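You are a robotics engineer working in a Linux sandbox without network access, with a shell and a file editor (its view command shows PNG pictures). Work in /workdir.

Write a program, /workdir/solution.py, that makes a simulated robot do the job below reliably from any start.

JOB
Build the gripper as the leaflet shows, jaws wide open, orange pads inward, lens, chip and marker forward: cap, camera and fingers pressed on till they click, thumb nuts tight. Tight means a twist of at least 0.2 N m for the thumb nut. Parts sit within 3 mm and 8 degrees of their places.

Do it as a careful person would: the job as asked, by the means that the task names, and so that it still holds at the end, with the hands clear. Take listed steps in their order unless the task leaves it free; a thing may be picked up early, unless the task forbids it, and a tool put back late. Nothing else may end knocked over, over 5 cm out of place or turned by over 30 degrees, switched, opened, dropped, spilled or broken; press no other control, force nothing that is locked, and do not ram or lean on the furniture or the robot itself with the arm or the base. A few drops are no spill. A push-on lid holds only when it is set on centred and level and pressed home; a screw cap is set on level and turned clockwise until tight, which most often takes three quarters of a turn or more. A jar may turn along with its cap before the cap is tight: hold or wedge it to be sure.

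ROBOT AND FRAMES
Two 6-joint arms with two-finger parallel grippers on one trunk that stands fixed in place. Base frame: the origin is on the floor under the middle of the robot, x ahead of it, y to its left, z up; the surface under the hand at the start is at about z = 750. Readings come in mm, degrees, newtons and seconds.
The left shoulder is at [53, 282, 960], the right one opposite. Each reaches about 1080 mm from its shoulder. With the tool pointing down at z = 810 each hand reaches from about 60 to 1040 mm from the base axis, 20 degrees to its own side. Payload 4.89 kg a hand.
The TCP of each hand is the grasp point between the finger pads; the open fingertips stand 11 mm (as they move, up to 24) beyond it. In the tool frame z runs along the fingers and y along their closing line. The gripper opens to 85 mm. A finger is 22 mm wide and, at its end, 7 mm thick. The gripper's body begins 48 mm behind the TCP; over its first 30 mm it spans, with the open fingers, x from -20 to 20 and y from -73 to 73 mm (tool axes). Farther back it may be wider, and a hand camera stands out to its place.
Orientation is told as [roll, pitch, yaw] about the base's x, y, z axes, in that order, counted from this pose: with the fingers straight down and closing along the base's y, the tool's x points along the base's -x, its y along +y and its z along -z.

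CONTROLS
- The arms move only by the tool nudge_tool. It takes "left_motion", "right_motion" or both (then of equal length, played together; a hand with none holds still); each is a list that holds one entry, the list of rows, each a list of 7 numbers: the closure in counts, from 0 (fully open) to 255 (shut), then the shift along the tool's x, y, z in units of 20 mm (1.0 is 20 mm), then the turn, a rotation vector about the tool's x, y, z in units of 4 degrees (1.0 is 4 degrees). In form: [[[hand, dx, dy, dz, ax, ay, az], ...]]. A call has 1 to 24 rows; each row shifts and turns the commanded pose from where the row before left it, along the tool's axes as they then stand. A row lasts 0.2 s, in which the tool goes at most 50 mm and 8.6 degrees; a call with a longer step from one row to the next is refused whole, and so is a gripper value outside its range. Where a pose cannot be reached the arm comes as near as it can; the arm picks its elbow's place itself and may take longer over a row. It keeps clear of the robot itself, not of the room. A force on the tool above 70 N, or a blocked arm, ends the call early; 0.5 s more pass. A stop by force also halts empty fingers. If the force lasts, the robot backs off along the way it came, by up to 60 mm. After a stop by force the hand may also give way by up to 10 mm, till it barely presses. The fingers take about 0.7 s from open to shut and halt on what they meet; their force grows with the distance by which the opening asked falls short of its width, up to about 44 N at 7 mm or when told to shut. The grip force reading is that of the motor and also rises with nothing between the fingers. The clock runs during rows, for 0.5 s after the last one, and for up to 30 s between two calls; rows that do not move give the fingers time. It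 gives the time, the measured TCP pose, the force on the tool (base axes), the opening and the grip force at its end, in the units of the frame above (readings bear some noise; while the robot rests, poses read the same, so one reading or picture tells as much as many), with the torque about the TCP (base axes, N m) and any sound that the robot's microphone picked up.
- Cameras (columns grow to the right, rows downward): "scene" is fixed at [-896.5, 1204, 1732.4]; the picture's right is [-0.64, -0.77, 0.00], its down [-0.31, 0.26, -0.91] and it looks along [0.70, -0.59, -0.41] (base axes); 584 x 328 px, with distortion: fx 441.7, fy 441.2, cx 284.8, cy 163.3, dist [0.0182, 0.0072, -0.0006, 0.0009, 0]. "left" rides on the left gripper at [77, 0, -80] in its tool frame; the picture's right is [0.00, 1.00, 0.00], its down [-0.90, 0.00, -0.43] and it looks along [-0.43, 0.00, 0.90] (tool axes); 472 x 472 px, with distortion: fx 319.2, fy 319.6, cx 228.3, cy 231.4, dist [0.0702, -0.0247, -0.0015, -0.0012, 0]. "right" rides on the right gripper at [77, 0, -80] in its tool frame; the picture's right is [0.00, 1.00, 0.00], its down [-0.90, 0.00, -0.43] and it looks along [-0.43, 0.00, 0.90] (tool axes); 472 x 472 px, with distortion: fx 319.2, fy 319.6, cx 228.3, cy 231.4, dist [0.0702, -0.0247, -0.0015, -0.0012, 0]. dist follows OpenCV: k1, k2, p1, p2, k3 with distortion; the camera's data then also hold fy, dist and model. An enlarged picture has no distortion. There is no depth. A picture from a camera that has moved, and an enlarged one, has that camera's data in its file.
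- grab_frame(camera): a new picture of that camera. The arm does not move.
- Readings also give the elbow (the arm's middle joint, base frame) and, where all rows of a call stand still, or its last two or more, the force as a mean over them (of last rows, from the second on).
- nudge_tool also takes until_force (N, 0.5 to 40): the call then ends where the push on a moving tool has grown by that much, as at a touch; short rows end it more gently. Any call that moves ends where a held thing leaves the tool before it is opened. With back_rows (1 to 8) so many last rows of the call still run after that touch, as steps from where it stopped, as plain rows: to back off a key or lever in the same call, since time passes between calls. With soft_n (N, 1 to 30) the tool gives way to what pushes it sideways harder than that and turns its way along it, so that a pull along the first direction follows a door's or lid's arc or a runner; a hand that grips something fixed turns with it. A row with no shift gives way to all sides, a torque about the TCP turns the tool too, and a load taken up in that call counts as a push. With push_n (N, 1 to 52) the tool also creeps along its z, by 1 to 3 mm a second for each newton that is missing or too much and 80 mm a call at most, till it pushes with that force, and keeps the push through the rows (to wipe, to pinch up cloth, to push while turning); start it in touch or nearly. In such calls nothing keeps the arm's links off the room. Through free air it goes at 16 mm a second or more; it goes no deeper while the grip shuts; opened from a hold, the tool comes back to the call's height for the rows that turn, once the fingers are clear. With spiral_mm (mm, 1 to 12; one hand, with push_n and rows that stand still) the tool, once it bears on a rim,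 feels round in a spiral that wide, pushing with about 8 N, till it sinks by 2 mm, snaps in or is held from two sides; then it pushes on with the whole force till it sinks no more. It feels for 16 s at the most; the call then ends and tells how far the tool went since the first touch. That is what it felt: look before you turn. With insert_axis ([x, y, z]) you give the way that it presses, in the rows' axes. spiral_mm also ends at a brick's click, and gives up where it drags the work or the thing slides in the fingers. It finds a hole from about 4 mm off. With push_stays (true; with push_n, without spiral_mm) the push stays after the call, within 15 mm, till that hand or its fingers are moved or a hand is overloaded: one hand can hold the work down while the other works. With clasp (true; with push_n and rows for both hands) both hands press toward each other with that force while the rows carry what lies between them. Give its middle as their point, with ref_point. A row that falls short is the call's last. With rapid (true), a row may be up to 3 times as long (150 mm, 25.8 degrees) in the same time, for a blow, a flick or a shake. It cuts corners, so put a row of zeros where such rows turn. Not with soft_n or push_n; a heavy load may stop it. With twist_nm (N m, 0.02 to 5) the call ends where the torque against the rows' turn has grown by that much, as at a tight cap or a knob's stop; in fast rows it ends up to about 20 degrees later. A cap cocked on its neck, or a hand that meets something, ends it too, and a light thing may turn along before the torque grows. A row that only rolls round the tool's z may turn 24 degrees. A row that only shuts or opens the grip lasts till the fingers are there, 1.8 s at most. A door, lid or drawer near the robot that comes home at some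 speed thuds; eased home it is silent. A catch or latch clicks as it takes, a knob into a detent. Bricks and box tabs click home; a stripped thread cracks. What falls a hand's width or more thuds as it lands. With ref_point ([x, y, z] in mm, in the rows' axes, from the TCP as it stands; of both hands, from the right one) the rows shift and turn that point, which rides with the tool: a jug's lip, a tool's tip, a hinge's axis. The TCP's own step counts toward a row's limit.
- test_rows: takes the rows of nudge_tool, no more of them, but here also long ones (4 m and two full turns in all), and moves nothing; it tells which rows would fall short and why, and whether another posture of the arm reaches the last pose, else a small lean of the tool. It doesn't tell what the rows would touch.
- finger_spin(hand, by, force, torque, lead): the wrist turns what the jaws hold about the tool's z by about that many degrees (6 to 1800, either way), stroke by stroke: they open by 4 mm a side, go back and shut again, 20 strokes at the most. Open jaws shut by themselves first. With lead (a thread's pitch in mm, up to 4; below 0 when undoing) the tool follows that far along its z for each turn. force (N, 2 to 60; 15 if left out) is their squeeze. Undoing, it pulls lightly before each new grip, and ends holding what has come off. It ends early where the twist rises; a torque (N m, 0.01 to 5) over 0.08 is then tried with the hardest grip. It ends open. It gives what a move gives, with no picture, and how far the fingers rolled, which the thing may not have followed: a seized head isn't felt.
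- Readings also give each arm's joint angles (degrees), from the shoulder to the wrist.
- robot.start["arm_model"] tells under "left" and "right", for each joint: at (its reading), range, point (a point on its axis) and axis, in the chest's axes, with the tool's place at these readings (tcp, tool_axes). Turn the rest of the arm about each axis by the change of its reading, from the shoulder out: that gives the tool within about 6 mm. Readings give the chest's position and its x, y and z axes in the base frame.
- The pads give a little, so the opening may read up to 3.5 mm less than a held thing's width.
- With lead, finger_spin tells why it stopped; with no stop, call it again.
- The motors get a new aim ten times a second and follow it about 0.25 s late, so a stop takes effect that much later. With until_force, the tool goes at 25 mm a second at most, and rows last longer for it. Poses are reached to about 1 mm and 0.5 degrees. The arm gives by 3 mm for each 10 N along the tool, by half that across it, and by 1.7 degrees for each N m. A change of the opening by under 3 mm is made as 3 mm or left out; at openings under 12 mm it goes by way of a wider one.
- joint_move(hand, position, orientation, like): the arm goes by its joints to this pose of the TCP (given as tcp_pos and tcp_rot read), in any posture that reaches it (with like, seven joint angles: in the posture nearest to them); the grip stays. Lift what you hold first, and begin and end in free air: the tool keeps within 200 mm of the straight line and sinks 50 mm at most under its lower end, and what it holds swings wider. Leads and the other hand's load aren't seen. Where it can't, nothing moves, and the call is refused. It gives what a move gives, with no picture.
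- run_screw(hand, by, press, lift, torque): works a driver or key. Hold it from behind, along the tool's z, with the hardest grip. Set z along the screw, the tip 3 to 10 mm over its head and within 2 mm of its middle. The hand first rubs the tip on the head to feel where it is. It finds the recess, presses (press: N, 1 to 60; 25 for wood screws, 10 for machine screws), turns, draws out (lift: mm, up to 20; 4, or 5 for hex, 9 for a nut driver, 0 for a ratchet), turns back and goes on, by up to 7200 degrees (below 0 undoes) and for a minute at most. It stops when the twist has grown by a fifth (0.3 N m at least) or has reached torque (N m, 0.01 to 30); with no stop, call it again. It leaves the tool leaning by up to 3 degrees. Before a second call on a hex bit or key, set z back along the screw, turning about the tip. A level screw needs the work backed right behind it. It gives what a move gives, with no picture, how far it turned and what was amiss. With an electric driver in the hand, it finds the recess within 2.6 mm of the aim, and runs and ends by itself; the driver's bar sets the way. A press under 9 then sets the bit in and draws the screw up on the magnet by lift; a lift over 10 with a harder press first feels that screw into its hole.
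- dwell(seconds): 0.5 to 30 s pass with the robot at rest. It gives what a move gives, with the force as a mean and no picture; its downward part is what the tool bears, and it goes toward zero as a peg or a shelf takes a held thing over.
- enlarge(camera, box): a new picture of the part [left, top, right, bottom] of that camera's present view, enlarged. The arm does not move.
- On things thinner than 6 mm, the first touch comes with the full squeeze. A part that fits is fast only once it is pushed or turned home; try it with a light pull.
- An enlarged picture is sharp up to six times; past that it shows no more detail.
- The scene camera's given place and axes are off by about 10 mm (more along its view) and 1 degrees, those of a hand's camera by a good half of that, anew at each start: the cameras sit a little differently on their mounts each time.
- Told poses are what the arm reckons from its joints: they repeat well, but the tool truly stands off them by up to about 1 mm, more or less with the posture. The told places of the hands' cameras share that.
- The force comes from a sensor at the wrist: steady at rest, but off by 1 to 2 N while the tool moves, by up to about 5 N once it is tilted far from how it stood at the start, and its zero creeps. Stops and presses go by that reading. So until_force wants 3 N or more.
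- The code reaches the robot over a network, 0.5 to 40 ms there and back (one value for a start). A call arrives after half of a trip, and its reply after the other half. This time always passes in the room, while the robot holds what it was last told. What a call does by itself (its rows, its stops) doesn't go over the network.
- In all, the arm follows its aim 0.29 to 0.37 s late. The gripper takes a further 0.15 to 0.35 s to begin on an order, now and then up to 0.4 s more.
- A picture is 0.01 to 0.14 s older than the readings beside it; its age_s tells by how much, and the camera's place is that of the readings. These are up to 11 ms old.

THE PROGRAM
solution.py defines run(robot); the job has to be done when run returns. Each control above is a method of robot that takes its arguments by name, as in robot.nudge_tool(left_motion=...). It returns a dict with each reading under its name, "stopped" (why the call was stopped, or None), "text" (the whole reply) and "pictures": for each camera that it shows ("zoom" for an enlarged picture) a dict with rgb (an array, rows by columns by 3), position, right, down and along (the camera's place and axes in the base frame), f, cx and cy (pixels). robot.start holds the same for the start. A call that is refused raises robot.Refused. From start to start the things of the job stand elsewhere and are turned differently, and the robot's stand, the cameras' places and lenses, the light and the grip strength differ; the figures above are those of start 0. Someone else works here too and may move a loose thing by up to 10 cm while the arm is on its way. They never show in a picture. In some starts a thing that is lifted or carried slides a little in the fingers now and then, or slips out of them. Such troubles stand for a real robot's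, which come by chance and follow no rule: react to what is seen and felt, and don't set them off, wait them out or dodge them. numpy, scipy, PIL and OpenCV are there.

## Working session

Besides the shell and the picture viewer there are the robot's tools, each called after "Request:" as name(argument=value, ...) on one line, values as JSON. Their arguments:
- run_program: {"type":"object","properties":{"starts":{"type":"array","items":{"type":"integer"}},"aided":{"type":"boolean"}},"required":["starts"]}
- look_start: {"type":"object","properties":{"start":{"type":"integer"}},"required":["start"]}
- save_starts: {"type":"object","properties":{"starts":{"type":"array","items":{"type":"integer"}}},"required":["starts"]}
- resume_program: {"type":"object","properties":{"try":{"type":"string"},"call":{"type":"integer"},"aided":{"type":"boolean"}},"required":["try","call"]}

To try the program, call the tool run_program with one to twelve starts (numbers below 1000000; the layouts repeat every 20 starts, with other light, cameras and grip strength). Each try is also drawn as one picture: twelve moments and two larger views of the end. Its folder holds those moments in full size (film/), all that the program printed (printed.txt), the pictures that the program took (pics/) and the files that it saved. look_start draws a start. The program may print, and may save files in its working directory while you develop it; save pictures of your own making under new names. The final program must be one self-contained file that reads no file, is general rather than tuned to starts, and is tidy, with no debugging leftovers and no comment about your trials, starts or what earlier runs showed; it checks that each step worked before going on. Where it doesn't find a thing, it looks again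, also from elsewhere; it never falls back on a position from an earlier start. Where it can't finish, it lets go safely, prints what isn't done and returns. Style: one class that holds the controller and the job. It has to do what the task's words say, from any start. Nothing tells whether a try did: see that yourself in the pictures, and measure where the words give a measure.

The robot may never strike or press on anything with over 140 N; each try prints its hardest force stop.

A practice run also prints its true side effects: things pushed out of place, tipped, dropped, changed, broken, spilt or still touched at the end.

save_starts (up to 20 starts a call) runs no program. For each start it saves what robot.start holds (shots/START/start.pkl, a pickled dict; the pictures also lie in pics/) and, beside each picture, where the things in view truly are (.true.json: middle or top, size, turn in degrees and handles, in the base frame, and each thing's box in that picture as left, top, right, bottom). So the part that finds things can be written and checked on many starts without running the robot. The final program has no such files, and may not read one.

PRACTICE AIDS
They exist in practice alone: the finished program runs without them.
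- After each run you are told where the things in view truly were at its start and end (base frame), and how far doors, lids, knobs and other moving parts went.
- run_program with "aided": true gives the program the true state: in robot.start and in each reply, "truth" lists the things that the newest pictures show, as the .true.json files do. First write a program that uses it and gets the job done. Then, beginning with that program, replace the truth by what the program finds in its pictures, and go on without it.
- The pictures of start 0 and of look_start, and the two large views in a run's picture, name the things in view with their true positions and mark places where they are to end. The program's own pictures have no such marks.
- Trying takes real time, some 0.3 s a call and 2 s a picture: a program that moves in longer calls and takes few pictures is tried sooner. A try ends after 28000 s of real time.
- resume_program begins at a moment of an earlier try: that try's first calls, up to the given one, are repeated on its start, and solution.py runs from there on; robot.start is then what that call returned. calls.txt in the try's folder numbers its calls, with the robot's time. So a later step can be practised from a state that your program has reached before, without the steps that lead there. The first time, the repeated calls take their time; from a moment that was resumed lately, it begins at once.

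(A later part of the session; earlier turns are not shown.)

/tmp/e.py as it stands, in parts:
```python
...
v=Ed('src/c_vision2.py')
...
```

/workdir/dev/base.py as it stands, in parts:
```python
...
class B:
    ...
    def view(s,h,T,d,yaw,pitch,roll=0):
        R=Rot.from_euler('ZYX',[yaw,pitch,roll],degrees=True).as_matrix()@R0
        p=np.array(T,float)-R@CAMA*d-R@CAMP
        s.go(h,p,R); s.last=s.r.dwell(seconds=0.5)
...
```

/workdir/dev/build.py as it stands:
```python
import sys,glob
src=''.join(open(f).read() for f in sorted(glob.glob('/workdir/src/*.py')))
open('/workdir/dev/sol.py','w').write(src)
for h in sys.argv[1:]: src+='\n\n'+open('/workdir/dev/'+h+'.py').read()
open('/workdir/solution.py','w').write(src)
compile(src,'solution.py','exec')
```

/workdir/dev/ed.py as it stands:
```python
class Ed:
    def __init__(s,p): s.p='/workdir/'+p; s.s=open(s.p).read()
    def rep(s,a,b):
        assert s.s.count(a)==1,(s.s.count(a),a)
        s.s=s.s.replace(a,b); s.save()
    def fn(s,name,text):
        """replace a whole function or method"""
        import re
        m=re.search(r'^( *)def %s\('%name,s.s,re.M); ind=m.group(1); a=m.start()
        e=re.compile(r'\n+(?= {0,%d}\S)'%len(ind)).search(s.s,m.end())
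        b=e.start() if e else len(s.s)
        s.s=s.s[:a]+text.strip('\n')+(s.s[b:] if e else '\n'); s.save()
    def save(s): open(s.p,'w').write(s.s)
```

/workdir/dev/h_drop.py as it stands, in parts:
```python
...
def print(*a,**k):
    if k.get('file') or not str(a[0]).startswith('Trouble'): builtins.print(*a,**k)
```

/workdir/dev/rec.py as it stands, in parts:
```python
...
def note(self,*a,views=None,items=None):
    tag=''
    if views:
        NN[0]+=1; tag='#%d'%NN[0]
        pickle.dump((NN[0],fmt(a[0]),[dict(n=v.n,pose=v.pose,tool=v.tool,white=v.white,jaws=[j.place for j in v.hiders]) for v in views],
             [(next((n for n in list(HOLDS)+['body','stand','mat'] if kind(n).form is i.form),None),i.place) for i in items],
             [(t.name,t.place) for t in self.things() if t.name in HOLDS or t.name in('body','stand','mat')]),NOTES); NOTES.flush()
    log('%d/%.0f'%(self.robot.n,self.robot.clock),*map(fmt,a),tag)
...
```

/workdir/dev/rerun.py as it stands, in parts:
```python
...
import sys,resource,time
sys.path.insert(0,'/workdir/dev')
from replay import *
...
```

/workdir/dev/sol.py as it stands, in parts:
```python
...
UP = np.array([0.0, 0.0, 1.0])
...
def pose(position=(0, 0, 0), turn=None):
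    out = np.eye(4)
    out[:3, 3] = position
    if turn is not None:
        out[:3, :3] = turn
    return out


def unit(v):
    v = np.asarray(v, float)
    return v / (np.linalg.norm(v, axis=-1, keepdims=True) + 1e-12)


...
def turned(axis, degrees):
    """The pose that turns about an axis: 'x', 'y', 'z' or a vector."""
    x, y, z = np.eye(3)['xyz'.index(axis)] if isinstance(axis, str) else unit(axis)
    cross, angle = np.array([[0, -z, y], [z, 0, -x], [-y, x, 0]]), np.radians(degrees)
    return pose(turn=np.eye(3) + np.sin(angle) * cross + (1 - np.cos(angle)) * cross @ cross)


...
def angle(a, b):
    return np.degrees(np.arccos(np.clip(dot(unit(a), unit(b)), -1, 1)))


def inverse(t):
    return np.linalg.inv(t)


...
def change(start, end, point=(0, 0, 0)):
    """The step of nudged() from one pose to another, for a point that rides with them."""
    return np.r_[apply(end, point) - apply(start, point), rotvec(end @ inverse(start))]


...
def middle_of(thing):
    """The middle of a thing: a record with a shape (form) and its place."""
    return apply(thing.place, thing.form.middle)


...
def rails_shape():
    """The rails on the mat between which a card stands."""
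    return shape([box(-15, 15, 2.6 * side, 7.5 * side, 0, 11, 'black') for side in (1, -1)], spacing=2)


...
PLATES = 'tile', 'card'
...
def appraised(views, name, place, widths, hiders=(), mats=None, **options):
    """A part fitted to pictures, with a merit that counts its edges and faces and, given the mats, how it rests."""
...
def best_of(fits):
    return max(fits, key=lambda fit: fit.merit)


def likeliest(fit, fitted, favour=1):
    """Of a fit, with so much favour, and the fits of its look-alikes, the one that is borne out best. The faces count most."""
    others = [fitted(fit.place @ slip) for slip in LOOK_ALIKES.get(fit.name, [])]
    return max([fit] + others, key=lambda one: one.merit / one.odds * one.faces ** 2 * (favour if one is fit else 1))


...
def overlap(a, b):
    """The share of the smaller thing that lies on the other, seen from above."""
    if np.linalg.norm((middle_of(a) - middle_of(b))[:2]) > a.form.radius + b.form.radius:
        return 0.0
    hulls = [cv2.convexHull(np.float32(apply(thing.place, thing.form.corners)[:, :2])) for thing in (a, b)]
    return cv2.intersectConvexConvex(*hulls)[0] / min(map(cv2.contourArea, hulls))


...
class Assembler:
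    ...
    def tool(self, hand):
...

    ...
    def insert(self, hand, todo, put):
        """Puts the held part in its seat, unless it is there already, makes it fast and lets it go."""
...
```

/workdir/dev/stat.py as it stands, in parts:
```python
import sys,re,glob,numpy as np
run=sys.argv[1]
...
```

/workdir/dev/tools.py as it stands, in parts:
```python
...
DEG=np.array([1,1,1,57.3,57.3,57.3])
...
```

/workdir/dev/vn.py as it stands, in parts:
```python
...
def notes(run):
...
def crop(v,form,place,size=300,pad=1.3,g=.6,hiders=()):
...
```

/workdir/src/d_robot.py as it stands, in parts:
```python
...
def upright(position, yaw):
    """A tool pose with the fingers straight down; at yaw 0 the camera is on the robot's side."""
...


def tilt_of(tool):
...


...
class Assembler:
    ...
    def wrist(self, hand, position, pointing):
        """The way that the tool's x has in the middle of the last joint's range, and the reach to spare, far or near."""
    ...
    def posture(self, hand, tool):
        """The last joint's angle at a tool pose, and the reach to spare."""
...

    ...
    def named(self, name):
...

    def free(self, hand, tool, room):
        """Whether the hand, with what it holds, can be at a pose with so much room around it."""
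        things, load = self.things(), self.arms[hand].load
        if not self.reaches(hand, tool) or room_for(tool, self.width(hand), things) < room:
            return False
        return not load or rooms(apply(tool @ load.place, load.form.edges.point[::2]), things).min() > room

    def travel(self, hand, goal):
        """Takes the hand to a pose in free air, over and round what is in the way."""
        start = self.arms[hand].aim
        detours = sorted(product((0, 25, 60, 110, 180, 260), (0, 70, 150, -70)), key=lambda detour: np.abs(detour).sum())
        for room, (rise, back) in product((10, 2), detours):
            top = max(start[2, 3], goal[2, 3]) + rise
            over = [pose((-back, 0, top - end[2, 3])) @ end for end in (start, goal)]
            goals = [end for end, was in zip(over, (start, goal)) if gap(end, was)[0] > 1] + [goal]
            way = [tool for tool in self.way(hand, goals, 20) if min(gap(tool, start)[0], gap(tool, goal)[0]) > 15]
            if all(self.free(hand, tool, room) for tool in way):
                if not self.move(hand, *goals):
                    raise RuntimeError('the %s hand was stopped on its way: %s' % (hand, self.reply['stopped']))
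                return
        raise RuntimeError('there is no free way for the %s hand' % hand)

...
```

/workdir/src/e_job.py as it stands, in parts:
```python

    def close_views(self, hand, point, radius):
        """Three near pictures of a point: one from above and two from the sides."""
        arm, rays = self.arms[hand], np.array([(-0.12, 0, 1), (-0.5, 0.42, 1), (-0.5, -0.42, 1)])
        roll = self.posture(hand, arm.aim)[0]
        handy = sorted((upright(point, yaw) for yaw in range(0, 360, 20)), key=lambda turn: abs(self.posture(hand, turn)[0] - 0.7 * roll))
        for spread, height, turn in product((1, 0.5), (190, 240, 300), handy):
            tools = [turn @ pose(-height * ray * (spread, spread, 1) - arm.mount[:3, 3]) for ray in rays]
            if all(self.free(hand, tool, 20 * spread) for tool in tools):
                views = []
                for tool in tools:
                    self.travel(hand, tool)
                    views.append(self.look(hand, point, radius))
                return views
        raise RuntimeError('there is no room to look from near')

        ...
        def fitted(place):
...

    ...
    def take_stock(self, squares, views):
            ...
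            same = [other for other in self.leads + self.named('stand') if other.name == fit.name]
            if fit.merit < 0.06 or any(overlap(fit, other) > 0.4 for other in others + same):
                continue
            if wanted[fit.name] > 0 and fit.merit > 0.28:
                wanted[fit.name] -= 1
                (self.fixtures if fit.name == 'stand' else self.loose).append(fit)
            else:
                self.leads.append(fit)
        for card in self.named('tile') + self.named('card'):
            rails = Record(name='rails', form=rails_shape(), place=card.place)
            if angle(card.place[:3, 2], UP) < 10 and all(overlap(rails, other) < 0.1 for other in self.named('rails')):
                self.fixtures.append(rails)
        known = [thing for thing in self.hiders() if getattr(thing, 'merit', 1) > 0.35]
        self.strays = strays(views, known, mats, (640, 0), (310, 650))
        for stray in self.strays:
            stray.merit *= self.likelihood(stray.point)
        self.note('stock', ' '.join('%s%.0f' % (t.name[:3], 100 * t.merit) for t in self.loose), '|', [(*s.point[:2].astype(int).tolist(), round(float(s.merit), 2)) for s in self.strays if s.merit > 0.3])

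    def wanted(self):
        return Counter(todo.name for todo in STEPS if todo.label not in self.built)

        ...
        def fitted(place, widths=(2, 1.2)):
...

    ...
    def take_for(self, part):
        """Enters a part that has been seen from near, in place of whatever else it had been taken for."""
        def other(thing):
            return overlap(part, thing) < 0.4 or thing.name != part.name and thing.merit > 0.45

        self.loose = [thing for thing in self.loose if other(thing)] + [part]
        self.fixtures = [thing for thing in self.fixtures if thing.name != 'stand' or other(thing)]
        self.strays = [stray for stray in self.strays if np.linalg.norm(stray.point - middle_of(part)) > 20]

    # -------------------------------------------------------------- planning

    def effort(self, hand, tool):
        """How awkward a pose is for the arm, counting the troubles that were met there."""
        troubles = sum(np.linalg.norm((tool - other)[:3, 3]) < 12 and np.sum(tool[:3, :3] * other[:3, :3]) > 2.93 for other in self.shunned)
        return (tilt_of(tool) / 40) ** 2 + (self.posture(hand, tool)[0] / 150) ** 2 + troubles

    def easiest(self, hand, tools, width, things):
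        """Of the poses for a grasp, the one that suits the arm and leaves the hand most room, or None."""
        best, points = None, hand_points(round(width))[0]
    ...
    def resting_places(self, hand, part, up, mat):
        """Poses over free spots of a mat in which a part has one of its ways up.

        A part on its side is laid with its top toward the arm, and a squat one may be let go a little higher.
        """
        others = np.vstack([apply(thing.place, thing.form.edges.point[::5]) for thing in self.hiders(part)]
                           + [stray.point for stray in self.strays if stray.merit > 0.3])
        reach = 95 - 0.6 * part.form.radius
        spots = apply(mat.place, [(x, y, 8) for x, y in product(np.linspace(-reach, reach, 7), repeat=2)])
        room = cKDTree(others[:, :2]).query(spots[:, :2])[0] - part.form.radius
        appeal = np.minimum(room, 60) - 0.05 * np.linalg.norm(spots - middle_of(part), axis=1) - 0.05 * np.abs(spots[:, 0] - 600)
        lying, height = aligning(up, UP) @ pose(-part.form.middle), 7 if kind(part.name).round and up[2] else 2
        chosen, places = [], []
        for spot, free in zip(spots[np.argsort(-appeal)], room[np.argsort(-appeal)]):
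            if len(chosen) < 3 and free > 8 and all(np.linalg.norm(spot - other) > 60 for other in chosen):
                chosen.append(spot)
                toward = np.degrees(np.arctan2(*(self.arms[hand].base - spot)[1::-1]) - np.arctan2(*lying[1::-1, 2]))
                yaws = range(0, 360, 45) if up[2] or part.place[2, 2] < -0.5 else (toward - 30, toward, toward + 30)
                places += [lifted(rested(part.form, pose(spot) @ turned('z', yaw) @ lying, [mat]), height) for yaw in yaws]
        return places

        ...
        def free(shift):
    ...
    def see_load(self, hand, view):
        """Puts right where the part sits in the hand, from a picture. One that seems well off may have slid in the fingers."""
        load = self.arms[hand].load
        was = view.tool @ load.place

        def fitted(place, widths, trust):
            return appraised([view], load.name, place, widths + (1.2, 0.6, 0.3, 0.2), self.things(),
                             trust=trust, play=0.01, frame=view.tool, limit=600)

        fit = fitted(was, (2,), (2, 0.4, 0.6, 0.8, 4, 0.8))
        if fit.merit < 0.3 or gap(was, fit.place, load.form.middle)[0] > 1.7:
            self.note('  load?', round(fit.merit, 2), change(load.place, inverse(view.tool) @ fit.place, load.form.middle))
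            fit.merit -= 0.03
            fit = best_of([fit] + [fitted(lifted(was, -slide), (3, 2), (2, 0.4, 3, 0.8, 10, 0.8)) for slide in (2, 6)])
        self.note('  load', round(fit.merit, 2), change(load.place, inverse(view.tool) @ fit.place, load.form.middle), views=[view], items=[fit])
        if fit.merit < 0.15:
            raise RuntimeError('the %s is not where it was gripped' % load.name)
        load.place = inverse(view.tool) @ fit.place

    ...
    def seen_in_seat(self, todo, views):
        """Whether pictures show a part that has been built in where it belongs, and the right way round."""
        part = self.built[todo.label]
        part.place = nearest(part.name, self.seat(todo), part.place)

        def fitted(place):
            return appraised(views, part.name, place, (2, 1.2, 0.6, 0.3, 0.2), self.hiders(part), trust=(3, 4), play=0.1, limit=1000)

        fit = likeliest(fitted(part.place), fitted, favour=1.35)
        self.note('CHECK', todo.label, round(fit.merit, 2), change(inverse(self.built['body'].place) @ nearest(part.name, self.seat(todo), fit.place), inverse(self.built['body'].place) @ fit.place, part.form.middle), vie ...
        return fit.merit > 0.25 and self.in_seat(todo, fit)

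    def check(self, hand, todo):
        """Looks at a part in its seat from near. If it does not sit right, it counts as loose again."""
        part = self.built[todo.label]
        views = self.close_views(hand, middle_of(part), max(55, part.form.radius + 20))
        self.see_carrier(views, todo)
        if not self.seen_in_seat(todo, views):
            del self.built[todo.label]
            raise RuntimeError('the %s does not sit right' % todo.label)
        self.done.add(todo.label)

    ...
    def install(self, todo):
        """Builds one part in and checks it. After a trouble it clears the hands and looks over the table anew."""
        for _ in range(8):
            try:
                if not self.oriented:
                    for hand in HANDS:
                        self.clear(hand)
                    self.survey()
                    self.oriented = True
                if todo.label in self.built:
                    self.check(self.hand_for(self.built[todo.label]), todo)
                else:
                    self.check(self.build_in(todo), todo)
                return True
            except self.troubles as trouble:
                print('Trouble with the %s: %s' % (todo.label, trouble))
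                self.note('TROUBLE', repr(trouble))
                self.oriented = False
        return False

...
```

```bash
cd /workdir; python3 dev/vn.py 019_242:84:87; python3 dev/stat.py 019 2>&1 | cut -c1-200 | head -60
```

```text
242 motor | 85/147   load 0.65 [-0.68 0.01 4.8 -0.18 0.62 -0.15] #4
242 cap | 328/490   load 0.61 [-0.36 -0.01 -0.2  0.03 3.04 -0. ] #60
242 cap | 343/507 CHECK cap 0.81 [-0.2  1.3 -0.37 0.1 -0.52 -0.01] #66
242 camera | 611/937   load 0.14 [-2.46 0.08 -0.01 -0.17 3.03 -0.12] #84
242 right fingertip | 1053/1664 CHECK marker tile 0.59 [  0.22  0.76  -0.35  0.48  0.05 -179.81] #172
242 right fingertip | 1053/1664 CHECK left fingertip 0.39 [-0.06 0.31 0.45 -0.06 -0.42 1.02] #175
243 right finger | 670/1141   load 0.78 [ 2.66 0.17 1.71 0.29 -1.96 0.38] #108
243 right fingertip | 750/1260   load 0.39 [-0.24 -0.12 0.5  0.34 -0.24 0.11] #129
243 right fingertip | 767/1282 CHECK right fingertip 0.47 [-1.07 -0.5  0.84 -0.18 0.2 -0.31] #143
247 right fingertip | 844/1372 CHECK left fingertip 0.62 [-0.98 -0.82 0.26 0.34 -0.89 0.11] #145
247 right fingertip | 844/1372 CHECK right fingertip 0.40 [-0.94 -0.39 0.75 -0.2 -0.3 -0.91] #146
250 right fingertip | 895/1492 CHECK left fingertip 0.43 [ 1.27 0.24 0.89 0.33 -0.4 -0.23] #156
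253 cap | 353/539   carrier 0.75 [-0.02 0.48 -0.03 -0.  -0.02 -1.89] #56
253 cap | 366/555   carrier 0.72 [-0.36 1.08 0.07 -0.04 -0.04 2.5 ] #59
253 camera | 780/1255   load 0.71 [-0.32 0.35 -0.35 0.33 -3.09 -0.25] #85
253 right fingertip | 1146/1828 CHECK left fingertip 0.43 [-0.3  0.6  0.6  0.25 -0.34 -0.59] #166
255 right fingertip | 761/1197 CHECK marker tile 0.68 [ 0.52 -0.57 1.02 -0.02 -0.53 -0.48] #139
255 right fingertip | 761/1197 CHECK left finger 0.60 [ 0.  -1.1  0.94 0.9  0.56 0.37] #140
255 right fingertip | 761/1197 CHECK right finger 0.61 [-0.38 -0.04 1.69 0.17 -0.45 0.67] #141
255 right fingertip | 761/1197 CHECK right fingertip 0.41 [-0.86 -0.01 1.54 0.77 -1.29 -0.27] #143
257 front rack | 194/301   load 0.48 [ 0.89 0.11 0.67 0.11 3.75 -0.07] #30
257 front cover | 261/393 CHECK front cover 0.73 [ 0.53 -0.22 0.05 1.99 -0.12 -0.17] #46
257 right fingertip | 826/1293 CHECK left finger 0.70 [ 0.44 -0.77 0.93 0.45 -0.02 -0. ] #144
257 right fingertip | 826/1293 CHECK right fingertip 0.42 [ 1.06 0.7  0.42 0.17 0.21 -0.12] #147
258 cap | 344/552   carrier 0.72 [ 0.08 -0.28 -0.  0.09 -0.01 -1.89] #60
258 right finger | 688/1111   load 0.55 [-0.66 -0.03 0.05 0.41 3.03 -0.82] #111
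```

View /workdir/pics/a.png

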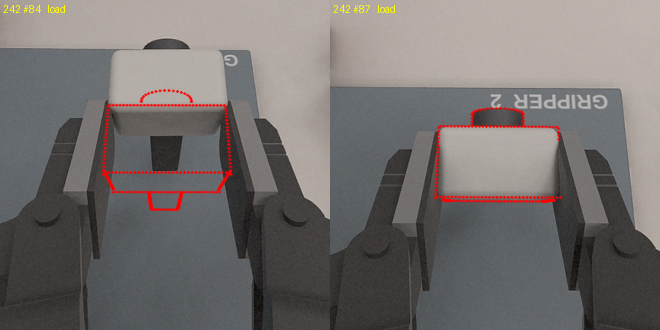

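```bash
cd /workdir; tail -22 runs/019_start242/log.txt | cut -c1-150; grep -B4 -A3 "85/147" runs/019_start242/log.txt | cut -c1-150 | head -20
```

```text
1037/1647   carrier 0.78 [-0.03 -0.22 -0.01 0.13 -0.07 -0.02] #161
1037/1647   load 0.65 [-0.7 -0.05 0.12 0.31 1.35 -0.01] #162
1037/1647   correct [-0.75 -0.25 -0.09 1.05 -0.86 0.02] 
1039/1651   down -0.42 False [-0.50 1.40 3.70] 
1047/1659   base 0.70 [-0.51 -0.61 0.34 0.1 -0.08 -0.03] #163
1047/1659   carrier 0.77 [-0.13 0.08 0.06 0.08 0.03 0.64] #164
1047/1659 CHECK right fingertip 0.65 [-0.19 0.11 0.49 0.25 0.2 -0.49] #165
1053/1664   base 0.64 [ 0.1  0.  0.06 -0.02 0.  0.05] #166
1053/1664 CHECK cap 0.72 [-0.  -0.59 0.13 0.2  0.74 0. ] #167
1053/1664 CHECK front nut 0.71 [-0.31 0.1  0.22 0.55 1.44 -0. ] #168
1053/1664 CHECK rear nut 0.67 [ 0.07 -0.24 0.55 0.26 0.13 -0. ] #169
1053/1664 CHECK camera 0.64 [-0.19 0.09 0.72 0.72 0.81 -0.08] #170
1053/1664 CHECK driver card 0.56 [ 0.19 -0.3 -0.09 -0.14 -0.36 -0.14] #171
1053/1664 CHECK marker tile 0.59 [  0.22  0.76  -0.35  0.48  0.05 -179.81] #172
1053/1664 CHECK left finger 0.70 [-0.15 0.36 0.18 0.02 -0.22 0.21] #173
1053/1664 CHECK right finger 0.70 [ 0.04 -0.51 0.37 0.02 -0.1 -0.11] #174
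1053/1664 CHECK left fingertip 0.39 [-0.06 0.31 0.45 -0.06 -0.42 1.02] #175
1053/1664 CHECK right fingertip 0.61 [-0.09 -0.65 0.52 0.13 0.53 0.3 ] #176
===== marker tile 1053 1664.3 cpu 264
1061/1681   base 0.72 [ 0.22 -0.08 0.19 -0.06 0.02 0.04] #177
1061/1681 CHECK marker tile 0.67 [ 0.09 0.45 0.15 -0.05 0.34 0.36] #178
END 1691.2 rss 535
75/129 inspect motor 0.42 0.60 [555.95 375.96 777.12] 12.52 floor -0.68 #1
75/129 plan left True cost 0.00 0.18 2.62 tilt 12.52 0.08 w 42 53 
77/132 pregrasp 0.66 [-0.19 0.02 -0.16 -0.08 0.07 0.14] #2
81/138   grip 42.00 42 29.40 [0.90 -0.30 0.40] [ 0.04 0.25 -0.32 -0.08 -0.21 -0.15] 
85/147   base 0.76 [-0.1  0.17 0.09 -0.  0.  0.01] #3
85/147   load? 0.42 [ 1.66 -0.09 0.45 0.05 0.69 -0. ] 
85/147   load 0.65 [-0.68 0.01 4.8 -0.18 0.62 -0.15] #4
85/147   correct [-0.41 1.36 4.65 -0.52 -0.28 -0.36] 
87/148   base 0.76 [0.04 0.08 0.11 0.  0.01 0.02] #5
87/148   load 0.69 [ 0.03 -0.02 -0.15 -0.13 -0.21 -0.04] #6
87/148   correct [0.11 0.23 0.06 0.14 0.27 0.1 ] 
```

```bash
cd /workdir; cat > /tmp/t1.py <<'EOF'
import sys; sys.path.insert(0,'/workdir/dev')
from vn import *
N=notes('019_start242')(84); v=N.views[0]; it=N.items[0]
import pickle
was=it.place
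res=[]
t0=time.time() if 0 else 0
for turn,x,z in product((-30,-15,0,15,30),(-12,-6,0,6,12),(-6,0,6)):
    p=v.tool@pose((x,0,z+14))@turned('y',turn)@pose((0,0,-14))@inverse(v.tool)@was
    f=appraised([v],'camera',p,(3,2,1.2,.6,.3,.2),N.things,trust=(3,.4,3,.8,10,.8),play=.01,frame=v.tool,limit=600)
    res.append((f.merit,turn,x,z,f))
res.sort(key=lambda r:-r[0])
for m,turn,x,z,f in res[:8]: print(round(m,2),turn,x,z,np.round(change(inverse(v.tool)@was,inverse(v.tool)@f.place,(0,0,76))*DEG,1))
print(np.round(v.tool[2,:3],2))
M=notes('019_start242')(172)
sm([crop(v,it.form,res[0][-1].place,330)]+[crop(w,M.items[0].form,M.items[0].place,330) for w in M.views],'pics/a.png',4,330,['']*4)
EOF
python3 /tmp/t1.py
```

```text
0.76 0 12 6 [10.9  0.3 13.8  0.1 -0.6 -0.1]
0.53 15 12 6 [11.8  0.3 12.8  0.1  4.9  0.4]
0.42 15 6 6 [ 9.1  0.2 12.1  0.4 13.9 -0.1]
0.4 15 12 0 [16.2  0.4  5.2  0.1  7.3  0.2]
0.37 30 6 6 [ 8.8  0.3 12.1  0.4 20.9  0. ]
0.3 0 6 6 [ 7.   0.3  7.3 -0.   2.9 -0.5]
0.3 30 12 6 [16.5 -0.3  9.1 -0.1 24.5 -0.3]
0.29 0 12 0 [12.9 -0.2  2.1 -0.1  4.6  0.1]
[ 0.87 -0.   -0.5 ]
```

View /workdir/pics/a.png

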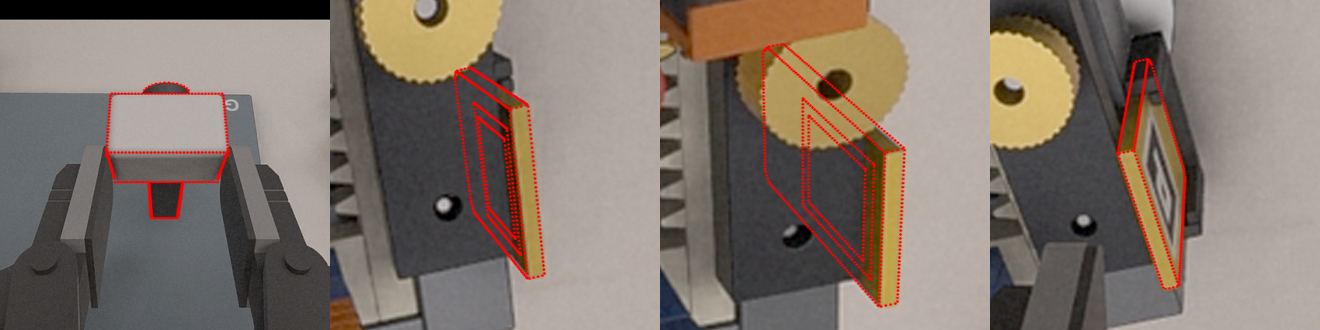

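```bash
cd /workdir; cat > /tmp/e5.py <<'EOF'
import sys; sys.path.insert(0,'/workdir/dev')
from ed import Ed
D=Ed('src/d_robot.py')
D.fn('reaches','''
    def reaches(self, hand, tool, least=12):
        roll, spare = self.posture(hand, tool)
        return abs(roll) < 168 and spare > least
''')
D.rep('''    def free(self, hand, tool, room):
        """Whether the hand, with what it holds, can be at a pose with so much room around it."""''','''    def free(self, hand, tool, room, spare=12):
        """Whether the hand, with what it holds, can be at a pose with so much room around it and reach to spare."""''')
D.rep("if not self.reaches(hand, tool) or room_for","if not self.reaches(hand, tool, spare) or room_for")
D.rep("for room, (rise, back) in product((10, 2), detours):","for (room, spare), (rise, back) in product(((10, 12), (2, 12), (2, -60)), detours):")
D.rep("if all(self.free(hand, tool, room) for tool in way):","if all(self.free(hand, tool, room, spare) for tool in way):")
D.rep("(0, 70, 150, -70))","(0, 70, 150, -70, -150))")
J=Ed('src/e_job.py')
J.fn('effort','''
    def effort(self, hand, tool):
        """How awkward a pose is for the arm, counting the troubles that were met there."""
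        troubles = sum(np.linalg.norm((tool - other)[:3, 3]) < 12 and np.sum(tool[:3, :3] * other[:3, :3]) > 2.93 for other in self.shunned)
        roll, spare = self.posture(hand, tool)
        return (tilt_of(tool) / 40) ** 2 + (roll / 150) ** 2 + (max(0, 60 - spare) / 15) ** 2 + troubles ** 2
''')
J.rep('''                yaws = range(0, 360, 45) if up[2] or part.place[2, 2] < -0.5 else (toward - 30, toward, toward + 30)
''','''                yaws = [yaw for yaw in toward + np.array([0, 30, -30, 60, -60, 90, -90])
                        if self.wrist(hand, spot, unit(-UP - 1.5 * (turned('z', yaw) @ lying)[:3, 2]))[1] > 60][:3]
                yaws = range(0, 360, 45) if up[2] or part.place[2, 2] < -0.5 else yaws
''')
J.rep("A part on its side is laid with its top toward the arm, and a squat one may be let go a little higher.",
      "A part on its side is laid with its top toward the arm, as far as the arm has room to take it from there.\n        A squat one may be let go a little higher.")
J.rep('''        for card in self.named('tile') + self.named('card'):
            rails = Record(name='rails', form=rails_shape(), place=card.place)
            if angle(card.place[:3, 2], UP) < 10 and all(overlap(rails, other) < 0.1 for other in self.named('rails')):
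                self.fixtures.append(rails)
''','''        self.enter_rails()
''')
J.rep('''    def wanted(self):''','''    def enter_rails(self):
        """Enters the rails in which the two plates stand at first, for they stay on the mat."""
        for part in self.loose:
            rails, known = Record(name='rails', form=rails_shape(), place=part.place), self.named('rails')
            if part.name in PLATES and angle(part.place[:3, 2], UP) < 10 and all(overlap(rails, other) < 0.1 for other in known):
                self.fixtures.append(rails)

    def wanted(self):''')
J.rep('''        self.strays = [stray for stray in self.strays if np.linalg.norm(stray.point - middle_of(part)) > 20]
''','''        self.strays = [stray for stray in self.strays if np.linalg.norm(stray.point - middle_of(part)) > 20]
        if len(self.named('rails')) < 2:
            self.enter_rails()
''')
J.rep('''        self.note('  load', round''','''        if fit.merit < 0.35:
            starts = [pose(view.tool[:3, :3] @ (x, 0, z)) @ was for x in (-12, -6, 0, 6, 12) for z in (0, 6, 12)]
            fit.merit += 0.1
            fit = best_of([fit] + [fitted(place, (3, 2), (3, 0.4, 3, 0.8, 10, 0.8)) for place in starts])
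        self.note('  load', round''')
J.rep("if fit.merit < 0.15:\n            raise RuntimeError('the %s is not where","if fit.merit < 0.25:\n            raise RuntimeError('the %s is not where")
J.rep('''    def close_views(self, hand, point, radius):
        """Three near pictures of a point: one from above and two from the sides."""''','''    def close_views(self, hand, point, radius, side=np.zeros(3)):
        """Three near pictures of a point: one from above and two aslant, from a side if one is given."""''')
J.rep('''        handy = sorted((upright(point, yaw) for yaw in range(0, 360, 20)), key=lambda turn: abs(self.posture(hand, turn)[0] - 0.7 * roll))
''','''        handy = sorted((upright(point, yaw) for yaw in range(0, 360, 20)),
                       key=lambda turn: (turn[:3, 0] @ side < 0.6, abs(self.posture(hand, turn)[0] - 0.7 * roll)))
''')
J.rep('''        views = self.close_views(hand, middle_of(part), max(55, part.form.radius + 20))
''','''        front = -self.built['body'].place[:3, 1] * (part.name in PLATES)
        views = self.close_views(hand, middle_of(part), max(55, part.form.radius + 20), front)
''')
J.rep('''        fit = likeliest(fitted(part.place), fitted, favour=1.35)
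''','''        fit = fitted(part.place)
        if todo.label not in self.done:
            fit = likeliest(fit, fitted, favour=1.35)
''')
J.rep("for _ in range(8):\n            try:","for _ in range(10):\n            try:")
EOF
python3 /tmp/e5.py; python3 dev/build.py rec h_steps; cat dev/p1.py | head -50; cat dev/par.sh
```

```text
# offline run through all plans of a layout
from st1 import *
for k in map(int,sys.argv[1:]):
    t0=time.time(); A,S=stock(k); C=calls(sorted(glob.glob(f'runs/01[012]_start{k}'))[-1]); st=C[0][2]
    A.arms={h:Assembler.arm_from(st,h) for h in HANDS}; A.strays=[]; A.shunned=[]; A.refuted=[]; A.take_turn=lambda h:None
    for h in HANDS: A.arms[h].mount=cal[k,h][0]
    A.reply={'left_gripper_width':85,'right_gripper_width':85}
    A.fixtures+=leaflet.get(k,[]) if 'leaflet' in globals() else []
    # truth for what the scan missed
    out=''; A.travel=lambda h,t:None; A.look=lambda *a:None
    for todo in STEPS:
        P=A.named(todo.name)
        if not P:
            out+=' NO-'+todo.name; A.built[todo.label]=Record(name=todo.name,form=kind(todo.name).form,place=A.seat(todo)); continue
        part=sorted(P,key=lambda p:(angle(p.place[:3,2],UP)//30,-p.merit))[0]; part.place=rested(part.form,part.place,A.named('mat')); s=''
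        try:
            for m in range(6):
                h=A.hand_for(part); A.close_views(h,middle_of(part),50); t1=time.time(); pl=A.plan(h,part,todo,m)
                if not pl.final or pl.cost>3.2: s+='[%.1f %.1f %.1f t%d/%d w%d %.0fs]'%(pl.grasp.cost,pl.pick.cost,pl.put.cost,tilt_of(pl.pick.tool),tilt_of(pl.put.tool),pl.grasp.width,time.time()-t1)
                if pl.final: break
                part.place=rested(part.form,pl.put.tool@inverse(pl.grasp.tool),A.named('mat'))
            else: s+='FUTILE'
        except RuntimeError as x: s+='ERR '+str(x)
        A.loose=[p for p in A.loose if p is not part]; part.place=A.seat(todo); A.built[todo.label]=part
        try: A.close_views(h,middle_of(part),50)
        except RuntimeError: s+='NOVIEW'
        if s: out+=' '+todo.name+s
    print(k,'%.0fs'%(time.time()-t0),out,flush=True)
export OMP_NUM_THREADS=1 OPENBLAS_NUM_THREADS=1; (python3 dev/$1.py $(seq 100 109) > /tmp/a.txt 2>&1 & python3 dev/$1.py $(seq 110 119) > /tmp/b.txt 2>&1; wait); cat /tmp/a.txt /tmp/b.txt
```

```bash
cd /workdir; sed -i 's/+ troubles \*\* 2$/+ 2 * troubles ** 2/' src/e_job.py; python3 dev/build.py rec h_steps; sed -i "s/^                if not pl.final or pl.cost>3.2:/                if not pl: s+='DRAG'; break\n                if not pl.final or pl.cost>3.2:/" dev/p1.py; timeout 570 bash dev/par.sh p1 | cut -c1-520
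```

```text
100 22s  nut[0.2 0.5 0.3 t25/22 w26 2s] camera[1.8 0.7 2.3 t15/60 w12 1s] finger[2.1 0.9 1.9 t37/54 w22 1s] finger[2.1 1.0 1.9 t37/54 w22 1s] tip[1.3 1.3 1.3 t45/45 w20 1s]
101 19s  camera[0.0 0.6 2.3 t29/60 w34 0s] finger[2.5 1.1 2.3 t32/60 w8 1s] finger[1.3 0.7 1.7 t33/52 w8 1s]
102 21s  nut[0.2 0.5 0.3 t21/22 w26 1s] camera[0.2 0.6 2.3 t22/60 w34 1s] finger[1.8 0.1 0.0 t0/0 w22 1s][1.9 1.3 1.3 t44/45 w8 1s] finger[2.1 1.1 1.9 t37/54 w22 1s] tip[0.5 0.0 0.0 t0/0 w20 0s][1.1 0.9 1.7 t37/52 w20 1s]
103 19s  pinion[0.6 2.7 0.3 t21/0 w33 1s] camera[0.0 0.5 1.7 t23/52 w34 1s] finger[2.1 1.1 1.9 t37/54 w22 1s] finger[3.5 3.3 1.4 t54/47 w22 1s]
104 24s  rack[0.6 0.3 2.5 t0/0 w12 1s] cover[1.9 1.2 0.2 t0/0 w28 2s] camera[0.0 1.0 0.9 t37/37 w34 1s] finger[1.3 0.7 0.0 t16/7 w8 1s][1.9 1.3 1.3 t44/45 w8 0s] finger[2.1 1.1 1.9 t37/54 w22 1s]
105 20s  camera[0.0 1.0 0.9 t37/37 w34 1s] finger[1.9 0.9 1.7 t37/52 w8 0s] finger[1.1 1.8 0.9 t52/37 w8 1s]
106 19s  camera[2.2 2.6 2.3 t29/60 w12 1s] finger[1.9 1.3 1.3 t45/45 w8 1s] finger[1.3 0.6 2.3 t30/60 w8 1s]
107 24s  cap[0.6 1.2 2.2 t34/59 w21 1s] camera[0.0 1.2 1.3 t38/45 w34 1s] finger[1.9 1.4 1.3 t44/45 w8 1s] finger[1.9 1.3 1.3 t44/45 w8 1s]
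108 19s  camera[0.6 0.7 1.7 t28/52 w34 1s] finger[1.9 1.3 1.3 t44/45 w8 1s] finger[2.5 0.7 0.0 t0/0 w8 1s][1.9 1.3 1.3 t44/45 w8 1s] tip[1.2 1.1 2.3 t33/59 w22 0s]
109 22s  camera[0.0 1.1 2.3 t20/60 w34 0s] finger[1.3 1.3 1.3 t45/45 w8 1s] finger[1.9 0.9 1.7 t37/52 w8 1s]
110 24s  nut[0.2 0.4 0.6 t16/29 w26 1s] camera[0.0 0.0 0.8 t0/0 w34 1s][0.0 1.4 1.3 t44/45 w34 1s] tile[1.4 0.3 2.1 t0/0 w4 1s] finger[1.9 1.5 1.3 t44/45 w8 1s] finger[2.1 1.0 1.9 t37/54 w22 1s] tip[0.5 0.1 3.3 t0/0 w20 1s] tip[1.2 0.6 2.3 t30/59 w22 0s]
111 22s  camera[0.0 1.0 0.9 t37/37 w34 1s] finger[1.9 1.3 1.3 t45/45 w8 1s] finger[1.9 0.9 1.7 t37/52 w8 1s] tip[2.0 1.3 1.3 t45/44 w22 0s]
112 22s  camera[2.6 1.9 1.7 t30/52 w12 1s] NO-tile finger[1.7 0.7 2.3 t30/60 w8 1s] finger[1.9 1.1 1.7 t37/52 w8 1s] tip[1.1 1.4 1.3 t45/45 w20 1s]
113 20s  nut[2.0 1.8 2.3 t31/59 w26 2s] camera[0.0 0.6 2.3 t30/60 w34 0s] finger[1.9 0.9 1.7 t37/52 w8 1s] finger[1.3 1.0 1.7 t38/52 w8 1s]
114 23s  cap[0.6 0.2 0.3 t17/22 w21 2s] camera[0.0 1.2 1.4 t44/45 w34 1s] finger[2.1 0.6 2.0 t28/54 w22 1s] finger[1.9 1.5 1.3 t45/45 w8 1s]
115 20s  cap[1.2 1.5 1.3 t48/44 w21 1s] camera[1.6 0.2 2.3 t15/60 w12 1s] finger[1.9 1.4 1.3 t44/45 w8 1s] finger[1.3 0.6 2.3 t29/60 w8 1s]
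116 18s  NO-roller cap[0.6 0.7 2.3 t33/59 w21 1s] camera[1.6 1.6 2.3 t29/60 w12 1s] finger[2.5 2.9 0.9 t60/37 w8 1s] tip[0.7 0.6 2.3 t30/60 w20 0s]
117 22s  camera[0.2 1.0 1.8 t35/52 w34 1s] finger[1.1 0.0 0.0 t0/0 w8 1s][2.1 1.0 1.9 t37/54 w22 1s] finger[1.9 2.1 1.7 t37/52 w8 1s]
118 25s  roller[2.0 2.1 1.5 t58/44 w15 1s] camera[0.0 0.9 1.3 t38/37 w34 1s] finger[4.1 0.6 2.3 t26/60 w8 1s]
119 25s  rack[1.7 0.4 0.0 t11/0 w12 1s][4.1 1.3 1.3 t44/45 w12 0s] cap[0.6 0.8 2.3 t35/59 w21 0s] camera[1.4 0.9 2.3 t35/60 w34 1s] finger[2.1 1.0 1.9 t37/54 w22 1s] finger[0.2 0.9 1.7 t37/52 w22 1s]
```

```bash
cd /workdir; python3 dev/build.py rec h_steps h_drop
```

```text
(no output)
```

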